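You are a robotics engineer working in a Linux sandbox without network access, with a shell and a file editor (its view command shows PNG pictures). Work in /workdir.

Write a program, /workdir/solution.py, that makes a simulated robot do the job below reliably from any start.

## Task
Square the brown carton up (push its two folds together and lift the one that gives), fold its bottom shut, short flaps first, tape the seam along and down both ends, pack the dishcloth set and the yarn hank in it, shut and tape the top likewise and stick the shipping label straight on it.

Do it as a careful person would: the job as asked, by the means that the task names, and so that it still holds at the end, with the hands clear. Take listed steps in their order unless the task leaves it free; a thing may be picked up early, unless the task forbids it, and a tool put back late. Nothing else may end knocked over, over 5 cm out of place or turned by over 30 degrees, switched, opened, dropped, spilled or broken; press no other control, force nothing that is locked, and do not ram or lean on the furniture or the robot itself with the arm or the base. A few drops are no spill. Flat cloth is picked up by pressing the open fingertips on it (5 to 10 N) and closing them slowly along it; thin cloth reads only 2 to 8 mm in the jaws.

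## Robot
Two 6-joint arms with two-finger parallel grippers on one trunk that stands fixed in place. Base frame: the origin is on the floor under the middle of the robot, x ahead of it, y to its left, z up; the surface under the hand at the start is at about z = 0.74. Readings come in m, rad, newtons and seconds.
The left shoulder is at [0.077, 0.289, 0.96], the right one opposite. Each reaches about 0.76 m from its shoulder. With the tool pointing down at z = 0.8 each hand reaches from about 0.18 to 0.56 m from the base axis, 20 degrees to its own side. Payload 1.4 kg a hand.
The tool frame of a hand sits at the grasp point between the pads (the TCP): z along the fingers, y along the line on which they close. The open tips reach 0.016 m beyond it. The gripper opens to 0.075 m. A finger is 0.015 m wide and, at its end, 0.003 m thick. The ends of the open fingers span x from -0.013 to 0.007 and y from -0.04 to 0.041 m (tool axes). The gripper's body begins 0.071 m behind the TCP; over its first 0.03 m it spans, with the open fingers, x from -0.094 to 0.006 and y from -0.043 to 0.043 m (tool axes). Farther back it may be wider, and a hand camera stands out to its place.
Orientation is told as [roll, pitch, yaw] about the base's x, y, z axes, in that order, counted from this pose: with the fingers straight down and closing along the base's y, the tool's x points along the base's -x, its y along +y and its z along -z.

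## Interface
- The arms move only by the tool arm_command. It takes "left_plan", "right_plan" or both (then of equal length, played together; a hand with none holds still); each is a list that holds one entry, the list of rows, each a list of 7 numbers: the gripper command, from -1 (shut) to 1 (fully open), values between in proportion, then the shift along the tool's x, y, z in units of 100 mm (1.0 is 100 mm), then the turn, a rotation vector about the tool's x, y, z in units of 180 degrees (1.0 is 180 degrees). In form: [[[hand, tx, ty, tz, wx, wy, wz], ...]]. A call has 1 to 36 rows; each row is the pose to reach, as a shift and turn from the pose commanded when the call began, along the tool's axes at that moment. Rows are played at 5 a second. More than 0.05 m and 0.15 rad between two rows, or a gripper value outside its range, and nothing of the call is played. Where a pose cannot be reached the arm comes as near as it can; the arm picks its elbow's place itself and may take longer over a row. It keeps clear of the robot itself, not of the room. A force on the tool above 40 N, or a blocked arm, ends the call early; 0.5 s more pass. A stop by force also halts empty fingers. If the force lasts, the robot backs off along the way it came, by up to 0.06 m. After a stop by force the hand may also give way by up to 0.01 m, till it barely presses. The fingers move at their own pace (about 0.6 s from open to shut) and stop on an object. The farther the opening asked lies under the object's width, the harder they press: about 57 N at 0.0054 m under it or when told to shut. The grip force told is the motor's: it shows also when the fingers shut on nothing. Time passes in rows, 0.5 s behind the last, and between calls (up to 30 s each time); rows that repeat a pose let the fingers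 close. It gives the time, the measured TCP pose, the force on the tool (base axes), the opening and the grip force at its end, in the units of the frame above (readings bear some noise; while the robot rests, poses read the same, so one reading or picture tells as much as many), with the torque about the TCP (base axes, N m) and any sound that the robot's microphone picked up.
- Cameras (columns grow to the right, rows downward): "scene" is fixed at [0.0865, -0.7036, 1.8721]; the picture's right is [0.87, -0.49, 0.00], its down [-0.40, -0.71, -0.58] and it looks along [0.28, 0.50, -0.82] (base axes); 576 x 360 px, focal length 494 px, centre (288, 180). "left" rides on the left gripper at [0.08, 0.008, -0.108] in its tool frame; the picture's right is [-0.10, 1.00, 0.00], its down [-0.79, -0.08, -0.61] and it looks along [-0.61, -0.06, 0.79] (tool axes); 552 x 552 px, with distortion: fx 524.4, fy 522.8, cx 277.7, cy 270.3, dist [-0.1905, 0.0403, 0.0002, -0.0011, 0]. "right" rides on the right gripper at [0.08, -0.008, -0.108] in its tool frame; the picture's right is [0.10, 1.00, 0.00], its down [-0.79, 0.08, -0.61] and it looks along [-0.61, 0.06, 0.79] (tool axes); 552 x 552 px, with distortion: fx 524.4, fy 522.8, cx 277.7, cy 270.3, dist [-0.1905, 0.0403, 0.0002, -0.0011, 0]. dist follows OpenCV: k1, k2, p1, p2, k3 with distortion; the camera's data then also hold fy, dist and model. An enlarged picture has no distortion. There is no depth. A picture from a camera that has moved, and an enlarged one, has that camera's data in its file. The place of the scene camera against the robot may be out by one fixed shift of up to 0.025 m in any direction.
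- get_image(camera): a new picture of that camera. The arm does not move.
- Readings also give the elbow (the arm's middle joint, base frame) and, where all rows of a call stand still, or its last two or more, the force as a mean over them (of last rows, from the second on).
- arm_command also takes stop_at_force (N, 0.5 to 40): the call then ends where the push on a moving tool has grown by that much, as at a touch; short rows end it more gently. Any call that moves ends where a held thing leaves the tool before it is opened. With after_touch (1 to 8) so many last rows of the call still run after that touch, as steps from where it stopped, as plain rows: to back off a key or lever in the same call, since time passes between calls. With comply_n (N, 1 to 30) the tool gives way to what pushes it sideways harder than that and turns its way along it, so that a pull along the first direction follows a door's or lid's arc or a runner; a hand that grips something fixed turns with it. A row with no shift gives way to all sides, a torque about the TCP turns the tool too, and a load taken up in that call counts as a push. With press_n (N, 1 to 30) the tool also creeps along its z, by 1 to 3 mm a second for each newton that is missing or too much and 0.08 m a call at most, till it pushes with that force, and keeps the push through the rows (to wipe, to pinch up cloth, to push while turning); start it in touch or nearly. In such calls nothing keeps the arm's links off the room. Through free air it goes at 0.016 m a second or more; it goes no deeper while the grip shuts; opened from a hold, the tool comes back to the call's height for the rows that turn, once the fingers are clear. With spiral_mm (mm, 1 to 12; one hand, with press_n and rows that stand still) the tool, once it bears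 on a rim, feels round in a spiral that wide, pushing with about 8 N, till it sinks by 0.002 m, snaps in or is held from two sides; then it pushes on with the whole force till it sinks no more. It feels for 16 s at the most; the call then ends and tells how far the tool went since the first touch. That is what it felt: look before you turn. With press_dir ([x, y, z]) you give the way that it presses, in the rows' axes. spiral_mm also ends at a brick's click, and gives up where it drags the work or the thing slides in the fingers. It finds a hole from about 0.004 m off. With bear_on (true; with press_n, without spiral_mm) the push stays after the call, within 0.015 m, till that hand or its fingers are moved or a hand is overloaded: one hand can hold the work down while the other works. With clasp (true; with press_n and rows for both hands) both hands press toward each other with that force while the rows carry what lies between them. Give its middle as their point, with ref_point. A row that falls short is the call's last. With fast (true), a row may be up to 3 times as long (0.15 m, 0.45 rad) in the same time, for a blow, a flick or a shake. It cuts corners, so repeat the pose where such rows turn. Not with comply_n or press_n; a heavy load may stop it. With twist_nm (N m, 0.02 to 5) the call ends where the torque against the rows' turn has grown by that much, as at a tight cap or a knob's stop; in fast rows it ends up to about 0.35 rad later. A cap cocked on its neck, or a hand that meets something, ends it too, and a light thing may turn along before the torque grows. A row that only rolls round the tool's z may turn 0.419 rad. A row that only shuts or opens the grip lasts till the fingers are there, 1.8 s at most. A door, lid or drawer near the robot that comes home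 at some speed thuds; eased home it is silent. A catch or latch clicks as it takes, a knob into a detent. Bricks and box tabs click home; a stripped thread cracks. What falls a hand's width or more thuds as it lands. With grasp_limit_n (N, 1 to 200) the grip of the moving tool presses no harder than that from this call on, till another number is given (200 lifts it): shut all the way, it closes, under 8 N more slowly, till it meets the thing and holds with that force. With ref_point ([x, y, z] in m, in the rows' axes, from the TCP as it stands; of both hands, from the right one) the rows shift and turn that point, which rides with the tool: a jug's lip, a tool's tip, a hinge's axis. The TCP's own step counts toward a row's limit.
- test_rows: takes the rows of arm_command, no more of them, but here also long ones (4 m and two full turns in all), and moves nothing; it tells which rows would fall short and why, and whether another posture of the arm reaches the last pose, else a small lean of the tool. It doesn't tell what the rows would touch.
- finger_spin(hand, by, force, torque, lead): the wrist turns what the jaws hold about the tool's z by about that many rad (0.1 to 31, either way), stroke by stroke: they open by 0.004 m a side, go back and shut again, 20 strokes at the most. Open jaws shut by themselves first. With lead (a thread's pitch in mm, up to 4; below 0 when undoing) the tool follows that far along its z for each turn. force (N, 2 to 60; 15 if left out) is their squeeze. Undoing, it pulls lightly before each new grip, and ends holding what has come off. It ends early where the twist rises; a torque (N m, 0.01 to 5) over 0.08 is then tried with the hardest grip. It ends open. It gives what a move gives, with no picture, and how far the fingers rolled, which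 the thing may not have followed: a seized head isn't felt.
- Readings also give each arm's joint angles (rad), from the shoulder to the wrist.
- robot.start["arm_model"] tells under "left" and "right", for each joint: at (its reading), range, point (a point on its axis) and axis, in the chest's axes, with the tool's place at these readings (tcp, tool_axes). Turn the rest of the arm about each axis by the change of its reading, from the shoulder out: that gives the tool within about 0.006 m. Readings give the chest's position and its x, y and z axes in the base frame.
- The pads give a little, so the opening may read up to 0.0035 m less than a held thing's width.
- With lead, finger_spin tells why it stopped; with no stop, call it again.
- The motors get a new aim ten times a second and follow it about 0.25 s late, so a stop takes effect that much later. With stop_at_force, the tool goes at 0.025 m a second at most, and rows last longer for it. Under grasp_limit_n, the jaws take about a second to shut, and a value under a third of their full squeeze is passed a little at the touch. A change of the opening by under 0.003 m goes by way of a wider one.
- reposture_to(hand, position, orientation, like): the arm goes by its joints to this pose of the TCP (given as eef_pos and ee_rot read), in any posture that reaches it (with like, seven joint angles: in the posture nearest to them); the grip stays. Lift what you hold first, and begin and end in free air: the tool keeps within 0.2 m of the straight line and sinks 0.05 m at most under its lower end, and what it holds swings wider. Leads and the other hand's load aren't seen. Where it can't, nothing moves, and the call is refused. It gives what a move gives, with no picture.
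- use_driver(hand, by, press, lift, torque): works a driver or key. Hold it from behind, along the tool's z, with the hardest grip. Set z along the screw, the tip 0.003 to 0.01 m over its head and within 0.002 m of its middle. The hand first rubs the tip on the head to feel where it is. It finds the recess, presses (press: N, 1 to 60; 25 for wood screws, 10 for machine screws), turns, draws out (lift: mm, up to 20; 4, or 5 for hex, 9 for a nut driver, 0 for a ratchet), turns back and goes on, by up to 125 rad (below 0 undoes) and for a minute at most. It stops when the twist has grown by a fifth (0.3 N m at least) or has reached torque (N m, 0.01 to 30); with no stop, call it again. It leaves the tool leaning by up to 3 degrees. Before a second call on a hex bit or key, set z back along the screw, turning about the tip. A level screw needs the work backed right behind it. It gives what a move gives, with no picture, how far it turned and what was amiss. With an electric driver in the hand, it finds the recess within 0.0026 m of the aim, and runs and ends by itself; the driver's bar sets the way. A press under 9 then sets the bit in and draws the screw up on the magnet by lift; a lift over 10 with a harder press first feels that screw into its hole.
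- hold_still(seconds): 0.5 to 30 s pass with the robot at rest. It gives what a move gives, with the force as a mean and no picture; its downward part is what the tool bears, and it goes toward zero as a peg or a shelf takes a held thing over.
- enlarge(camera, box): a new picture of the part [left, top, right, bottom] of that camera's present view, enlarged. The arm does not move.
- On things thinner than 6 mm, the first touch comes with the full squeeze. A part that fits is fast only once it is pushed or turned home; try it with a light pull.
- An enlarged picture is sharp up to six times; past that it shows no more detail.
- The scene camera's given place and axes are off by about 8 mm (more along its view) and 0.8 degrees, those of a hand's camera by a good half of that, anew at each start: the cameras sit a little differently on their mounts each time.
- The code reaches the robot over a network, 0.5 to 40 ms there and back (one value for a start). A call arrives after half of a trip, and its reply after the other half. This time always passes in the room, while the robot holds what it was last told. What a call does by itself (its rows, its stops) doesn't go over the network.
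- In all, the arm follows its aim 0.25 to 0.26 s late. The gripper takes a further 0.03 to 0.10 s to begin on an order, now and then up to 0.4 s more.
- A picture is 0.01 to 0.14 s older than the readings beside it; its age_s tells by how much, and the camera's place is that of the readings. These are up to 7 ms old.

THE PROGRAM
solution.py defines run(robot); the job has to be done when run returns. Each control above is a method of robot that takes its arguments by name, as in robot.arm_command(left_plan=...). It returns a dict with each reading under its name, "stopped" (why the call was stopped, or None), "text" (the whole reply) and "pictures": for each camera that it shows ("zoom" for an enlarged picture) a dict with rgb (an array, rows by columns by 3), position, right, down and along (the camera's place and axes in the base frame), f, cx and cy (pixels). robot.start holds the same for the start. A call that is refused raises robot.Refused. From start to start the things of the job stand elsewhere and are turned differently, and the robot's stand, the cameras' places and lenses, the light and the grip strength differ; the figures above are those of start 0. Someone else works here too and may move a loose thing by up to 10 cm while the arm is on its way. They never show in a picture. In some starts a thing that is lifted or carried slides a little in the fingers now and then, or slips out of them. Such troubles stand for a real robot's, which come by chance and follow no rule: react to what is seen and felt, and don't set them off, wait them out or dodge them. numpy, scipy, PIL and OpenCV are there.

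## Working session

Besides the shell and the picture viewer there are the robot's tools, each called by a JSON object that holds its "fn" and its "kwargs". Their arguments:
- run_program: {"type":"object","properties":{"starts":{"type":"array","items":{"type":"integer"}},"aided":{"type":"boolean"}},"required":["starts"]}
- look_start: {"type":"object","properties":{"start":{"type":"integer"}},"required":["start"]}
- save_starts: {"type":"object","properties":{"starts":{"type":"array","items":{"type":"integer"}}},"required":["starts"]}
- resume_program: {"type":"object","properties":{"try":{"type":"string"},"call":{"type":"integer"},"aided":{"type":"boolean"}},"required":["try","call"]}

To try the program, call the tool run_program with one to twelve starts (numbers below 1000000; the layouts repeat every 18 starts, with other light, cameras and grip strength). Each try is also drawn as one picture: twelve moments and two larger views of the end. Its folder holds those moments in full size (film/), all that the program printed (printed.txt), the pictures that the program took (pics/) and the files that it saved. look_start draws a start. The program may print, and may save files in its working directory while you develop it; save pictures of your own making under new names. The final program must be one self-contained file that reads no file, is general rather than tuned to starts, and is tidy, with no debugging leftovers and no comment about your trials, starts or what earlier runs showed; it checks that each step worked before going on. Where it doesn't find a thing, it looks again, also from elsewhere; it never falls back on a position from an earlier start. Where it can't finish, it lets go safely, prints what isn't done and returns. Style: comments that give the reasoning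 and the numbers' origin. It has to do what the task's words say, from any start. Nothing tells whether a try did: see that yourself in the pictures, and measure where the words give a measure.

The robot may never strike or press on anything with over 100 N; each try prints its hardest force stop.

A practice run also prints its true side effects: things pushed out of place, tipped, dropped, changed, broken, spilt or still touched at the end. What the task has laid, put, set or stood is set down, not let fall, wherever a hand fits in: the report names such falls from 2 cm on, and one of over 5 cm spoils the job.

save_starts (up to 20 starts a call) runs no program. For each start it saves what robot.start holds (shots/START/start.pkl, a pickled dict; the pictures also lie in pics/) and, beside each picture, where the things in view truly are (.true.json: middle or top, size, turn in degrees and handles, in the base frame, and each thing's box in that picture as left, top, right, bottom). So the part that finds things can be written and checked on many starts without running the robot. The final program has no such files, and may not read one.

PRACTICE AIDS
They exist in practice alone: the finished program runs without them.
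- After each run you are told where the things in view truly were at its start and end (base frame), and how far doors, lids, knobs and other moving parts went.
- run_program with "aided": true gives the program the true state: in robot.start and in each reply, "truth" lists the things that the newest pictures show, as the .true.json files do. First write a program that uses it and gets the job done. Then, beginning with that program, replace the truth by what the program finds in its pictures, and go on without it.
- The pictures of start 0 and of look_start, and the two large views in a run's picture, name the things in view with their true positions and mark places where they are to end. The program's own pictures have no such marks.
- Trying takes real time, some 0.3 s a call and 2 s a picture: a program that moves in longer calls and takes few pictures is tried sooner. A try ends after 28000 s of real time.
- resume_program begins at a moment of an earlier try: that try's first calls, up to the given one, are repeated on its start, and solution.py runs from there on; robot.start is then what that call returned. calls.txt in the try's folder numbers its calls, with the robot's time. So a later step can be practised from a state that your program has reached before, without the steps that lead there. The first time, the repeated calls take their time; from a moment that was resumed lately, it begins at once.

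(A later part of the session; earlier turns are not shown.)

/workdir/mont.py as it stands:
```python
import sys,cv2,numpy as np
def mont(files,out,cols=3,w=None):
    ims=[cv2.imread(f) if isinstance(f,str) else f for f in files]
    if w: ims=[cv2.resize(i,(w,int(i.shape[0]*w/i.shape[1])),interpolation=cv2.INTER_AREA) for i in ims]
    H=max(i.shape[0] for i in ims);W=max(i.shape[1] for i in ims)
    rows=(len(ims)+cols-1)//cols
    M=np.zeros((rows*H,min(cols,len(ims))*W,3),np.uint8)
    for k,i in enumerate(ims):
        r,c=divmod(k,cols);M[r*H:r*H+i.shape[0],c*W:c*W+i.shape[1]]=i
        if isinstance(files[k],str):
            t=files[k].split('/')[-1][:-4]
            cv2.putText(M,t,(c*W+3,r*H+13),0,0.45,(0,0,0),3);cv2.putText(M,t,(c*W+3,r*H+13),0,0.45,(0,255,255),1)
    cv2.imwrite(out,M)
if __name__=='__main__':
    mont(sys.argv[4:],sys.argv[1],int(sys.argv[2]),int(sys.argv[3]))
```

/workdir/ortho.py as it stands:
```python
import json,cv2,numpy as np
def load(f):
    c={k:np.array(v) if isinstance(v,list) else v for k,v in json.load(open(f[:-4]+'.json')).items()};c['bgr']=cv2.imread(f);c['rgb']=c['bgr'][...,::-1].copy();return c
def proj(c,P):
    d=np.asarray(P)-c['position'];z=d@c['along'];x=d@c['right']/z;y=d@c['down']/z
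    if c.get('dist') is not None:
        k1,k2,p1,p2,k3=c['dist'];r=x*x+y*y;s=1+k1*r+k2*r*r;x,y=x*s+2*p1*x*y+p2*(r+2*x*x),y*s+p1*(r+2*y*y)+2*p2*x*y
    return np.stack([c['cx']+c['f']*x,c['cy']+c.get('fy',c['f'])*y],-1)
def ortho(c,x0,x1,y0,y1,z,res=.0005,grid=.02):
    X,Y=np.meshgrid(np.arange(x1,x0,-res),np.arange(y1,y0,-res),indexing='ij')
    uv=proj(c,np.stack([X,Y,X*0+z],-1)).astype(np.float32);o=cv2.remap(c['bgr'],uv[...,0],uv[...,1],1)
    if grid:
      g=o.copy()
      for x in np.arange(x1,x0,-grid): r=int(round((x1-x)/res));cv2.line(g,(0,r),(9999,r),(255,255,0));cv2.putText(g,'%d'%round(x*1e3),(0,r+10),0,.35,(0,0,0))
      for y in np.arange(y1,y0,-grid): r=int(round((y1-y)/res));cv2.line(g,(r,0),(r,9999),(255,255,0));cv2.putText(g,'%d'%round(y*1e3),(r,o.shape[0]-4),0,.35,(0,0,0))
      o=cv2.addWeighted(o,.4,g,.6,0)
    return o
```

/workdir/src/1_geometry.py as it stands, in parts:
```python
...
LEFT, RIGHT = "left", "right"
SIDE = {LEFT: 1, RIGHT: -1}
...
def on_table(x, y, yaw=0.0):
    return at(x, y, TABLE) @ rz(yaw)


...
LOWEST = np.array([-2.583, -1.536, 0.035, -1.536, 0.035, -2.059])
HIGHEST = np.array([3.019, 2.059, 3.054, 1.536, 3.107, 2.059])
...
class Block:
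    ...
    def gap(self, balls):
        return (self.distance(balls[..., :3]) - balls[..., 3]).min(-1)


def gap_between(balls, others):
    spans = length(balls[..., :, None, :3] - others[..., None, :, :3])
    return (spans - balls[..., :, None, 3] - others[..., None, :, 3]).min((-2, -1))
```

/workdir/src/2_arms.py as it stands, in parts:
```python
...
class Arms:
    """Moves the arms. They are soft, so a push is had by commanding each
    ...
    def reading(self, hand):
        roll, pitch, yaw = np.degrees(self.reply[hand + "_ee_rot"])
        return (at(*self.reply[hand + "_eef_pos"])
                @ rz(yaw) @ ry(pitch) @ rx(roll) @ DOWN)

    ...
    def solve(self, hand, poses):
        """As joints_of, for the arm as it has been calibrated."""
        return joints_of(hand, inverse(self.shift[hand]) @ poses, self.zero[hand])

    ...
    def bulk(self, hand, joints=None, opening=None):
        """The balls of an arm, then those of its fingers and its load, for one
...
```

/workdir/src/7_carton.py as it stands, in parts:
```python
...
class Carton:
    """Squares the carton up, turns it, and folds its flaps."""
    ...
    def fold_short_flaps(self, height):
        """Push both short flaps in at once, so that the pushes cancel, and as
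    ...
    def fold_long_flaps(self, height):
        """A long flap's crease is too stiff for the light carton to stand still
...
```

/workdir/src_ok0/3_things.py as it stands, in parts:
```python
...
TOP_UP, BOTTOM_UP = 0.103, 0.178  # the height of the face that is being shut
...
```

View /workdir/v/a.png

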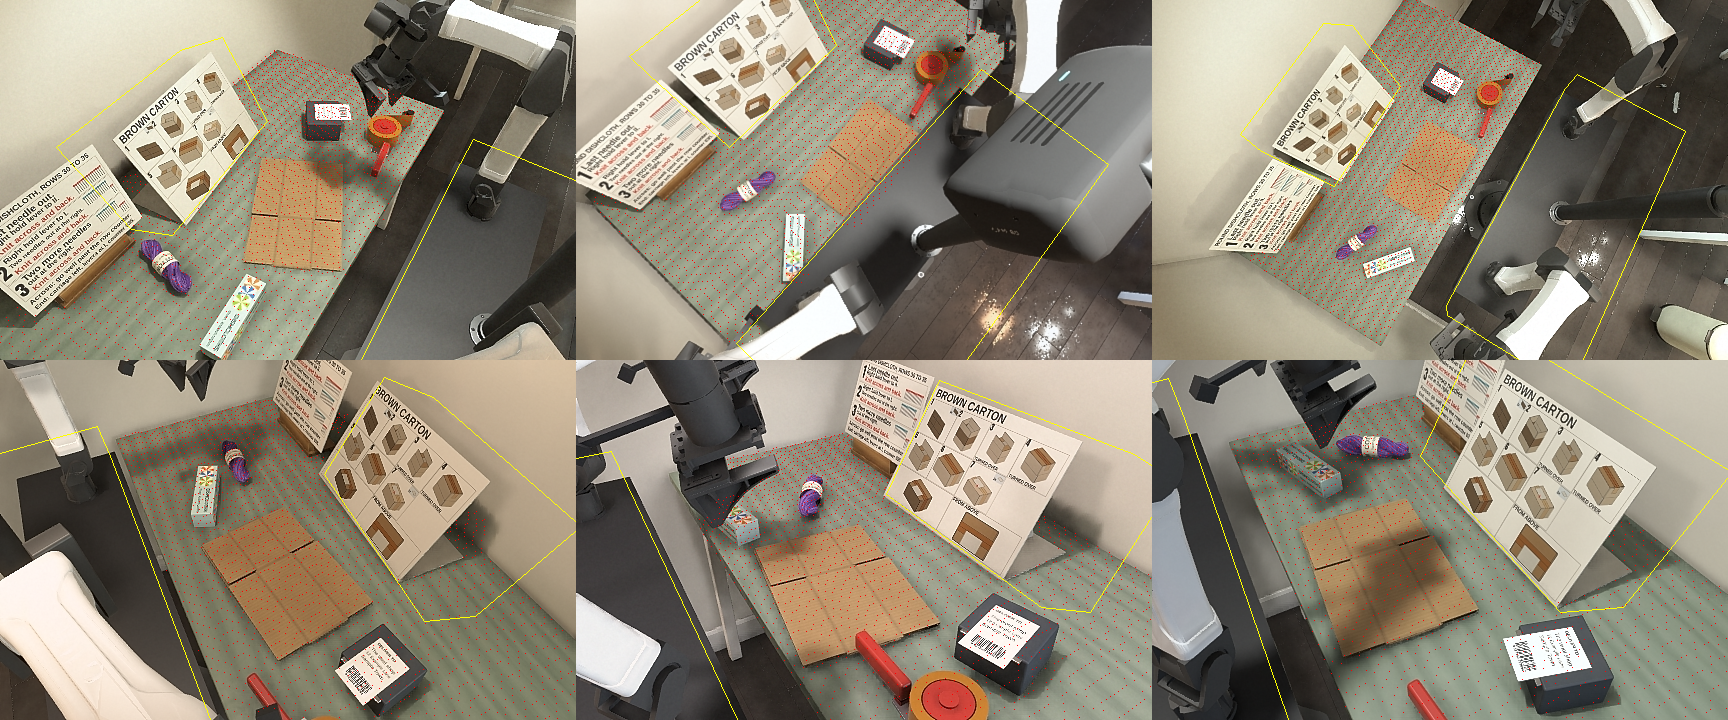

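```bash
cd /workdir && cat > spare.py <<'EOF'
"""spare maps: ideal arms, no routes"""
import sys;sys.path.insert(0,'/workdir')
from lib import *
import lib
lib.inhand=lambda *a:None;lib.true=lambda *a:'wall 00'
class A(Arms):
    def __init__(s):
        R=type('R',(),{'start':pickle.load(open('shots/0/start.pkl','rb'))});Arms.__init__(s,R);s.rec={h:[9,9,9,0] for h in SIDE};s.room={k:s.room[k] for k in('robot',)}
    def pose(s,h): return s.aim[h] if hasattr(s,'aim') else s.reading(h)
    def opening(s,h): return .003
    def _run(s,*a): pass
    def shut(s,h,f): s.jaws[h]=0
    def _command(s,h,pose,push):
        s.aim[h]=pose;s.push[h]=push;q,m=s.solve(h,pose);r=s.rec[h]
        if m<r[0]: r[0]=m;r[3]=np.minimum(q-LOWEST,HIGHEST-q).argmin()+1
        b=s.bulk(h);r[1]=min(r[1],s.room['robot'][0].gap(b))
        if len(s.moved)>1: r[2]=min(r[2],gap_between(b,s.bulk(LEFT if h==RIGHT else RIGHT)))
    moved=frozenset()
    def travel(s,h,pose,opening=None):
        s.moved|={h}
        if opening is not None: s.jaws[h]=opening
        s._command(h,pose,np.zeros(3))
    def move(s,*a,**k): k['speed']=.2;k['dwell']=0;Arms.move(s,*a,**k)
    def __str__(s): return '/'.join('%3d:%d'%(100*s.rec[h][0],s.rec[h][3]) for h in SIDE)+' b%3d a%3d'%(min(99,1000*min(s.rec[h][1] for h in SIDE)),min(99,1000*min(s.rec[h][2] for h in SIDE)))
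class B:
    def __init__(s,f): s.carton=f
    def __getattr__(s,n): return lambda *a,**k:None
def table(op,xs,ys,yaws):
    for yaw in yaws:
        for x in xs:
            o=[]
            for y in ys:
                a=A();op(a,B(on_table(x,y,yaw)));o.append(str(a))
            print('yaw%3d x%.2f'%(yaw,x),*o,sep=' | ')
EOF
cat > /tmp/s1.py <<'EOF'
import sys;sys.path.insert(0,'/workdir')
from spare import *
ys=(-.02,.05,.1);print(ys)
for H in(BOTTOM_UP,TOP_UP):
    print('long',H);table(lambda a,b:Carton(a,b).fold_long_flaps(H),(.37,.41,.46),ys,(-8,0,8))
print('short');table(lambda a,b:Carton(a,b).fold_short_flaps(BOTTOM_UP),(.37,.46),ys,(0,8))
EOF
python3 /tmp/s1.py; python3 - <<'EOF'
import pickle
for s,ns in((3,(107,108)),(4,(222,242))):
  for n,_,_,r in pickle.load(open(f'/workdir/runs/062_start{s}/log.pkl','rb')):
    if n in ns: print(r['stopped'][30:],r['left_force'],[k for k in r if 'back' in k or 'gave' in k])
EOF
```

```text
(-0.02, 0.05, 0.1)
long 0.178
yaw -8 x0.37 |   8:4/ 15:6 b 70 a 62 |  11:4/-13:6 b 65 a 62 |  10:4/-29:6 b 66 a 62
yaw -8 x0.41 |  -7:4/ 16:6 b 85 a 62 |   0:4/-10:6 b 97 a 62 |   1:4/-25:6 b 99 a 62
yaw -8 x0.46 | -27:4/ 17:6 b 58 a 62 | -34:4/ -6:6 b 67 a 62 | -20:4/-20:6 b 82 a 62
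yaw  0 x0.37 |  -3:6/ 36:6 b 99 a 62 |  14:6/  6:6 b 99 a 62 |  16:4/-10:6 b 99 a 62
yaw  0 x0.41 |   4:6/ 38:6 b 92 a 62 |  10:4/ 10:6 b 98 a 62 |   9:4/ -6:6 b 97 a 62
yaw  0 x0.46 | -24:4/ 25:4 b 66 a 62 | -10:4/ 14:6 b 84 a 62 |  -6:4/ -1:6 b 84 a 62
yaw  8 x0.37 | -21:6/ 20:4 b 90 a 62 |  -4:6/ 28:6 b 94 a 62 |  10:6/ 10:6 b 95 a 62
yaw  8 x0.41 | -13:6/  7:4 b 77 a 62 |   2:6/ 32:6 b 83 a 62 |  16:6/ 15:6 b 84 a 62
yaw  8 x0.46 | -14:4/-27:4 b 47 a 62 |   2:4/ -1:4 b 53 a 62 |   4:4/  5:4 b 58 a 62
long 0.103
yaw -8 x0.37 |  15:6/-18:4 b 39 a 62 |  33:6/-22:4 b 38 a 62 |  39:4/-29:6 b 42 a 62
yaw -8 x0.41 |  22:6/ -1:4 b 79 a 62 |  31:4/-10:6 b 78 a 62 |  31:4/-25:6 b 81 a 62
yaw -8 x0.46 |   3:4/ 17:4 b 68 a 62 |  15:4/ -6:6 b 81 a 62 |  17:4/-20:6 b 80 a 62
yaw  0 x0.37 |  -3:6/  2:4 b 82 a 62 |  14:6/  0:4 b 82 a 62 |  30:6/-10:6 b 84 a 62
yaw  0 x0.41 |   4:6/ 17:4 b 86 a 62 |  21:6/ 10:6 b 84 a 62 |  36:6/ -6:6 b 82 a 62
yaw  0 x0.46 |  12:6/ 34:4 b 74 a 62 |  25:4/ 14:6 b 78 a 62 |  26:4/ -1:6 b 77 a 62
yaw  8 x0.37 | -21:6/ 25:4 b 83 a 62 |  -4:6/ 17:4 b 85 a 62 |  10:6/ 10:6 b 83 a 62
yaw  8 x0.41 | -13:6/ 30:4 b 72 a 62 |   2:6/ 31:4 b 77 a 62 |  16:6/ 15:6 b 77 a 62
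yaw  8 x0.46 |  -5:6/ -1:4 b 45 a 62 |  10:6/ 17:4 b 56 a 62 |  23:6/ 20:6 b 58 a 62
short
yaw  0 x0.37 |  45:4/ 33:4 b 99 a 99 |  24:4/ 52:4 b 99 a 99 |   7:4/ 61:4 b 99 a 99
yaw  0 x0.46 |  26:4/ 17:4 b 99 a 99 |   9:4/ 31:4 b 97 a 99 |  -5:4/ 36:4 b 93 a 99
yaw  8 x0.37 |  61:4/ 15:4 b 99 a 99 |  40:4/ 33:4 b 99 a 99 |  23:4/ 42:4 b 99 a 99
yaw  8 x0.46 |  48:4/-12:4 b 89 a 99 |  32:4/  0:4 b 86 a 99 |  17:4/  0:4 b 78 a 99
the force on the tool passed its limit at 49 N (the readings are from after the stop); the commanded pose is now the measured one [-0.3, 0.2, 3.3] []
the force on the tool passed its limit at 57 N (the readings are from after the stop); the commanded pose is now the measured one [1.4, 0.2, 0.3] []
the force on the tool passed its limit at 40 N (the readings are from after the stop); the commanded pose is now the measured one [1.2, 0.6, 0.0] []
the force on the tool passed its limit at 40 N (the readings are from after the stop); the commanded pose is now the measured one [0.3, -0.1, 0.5] []
```

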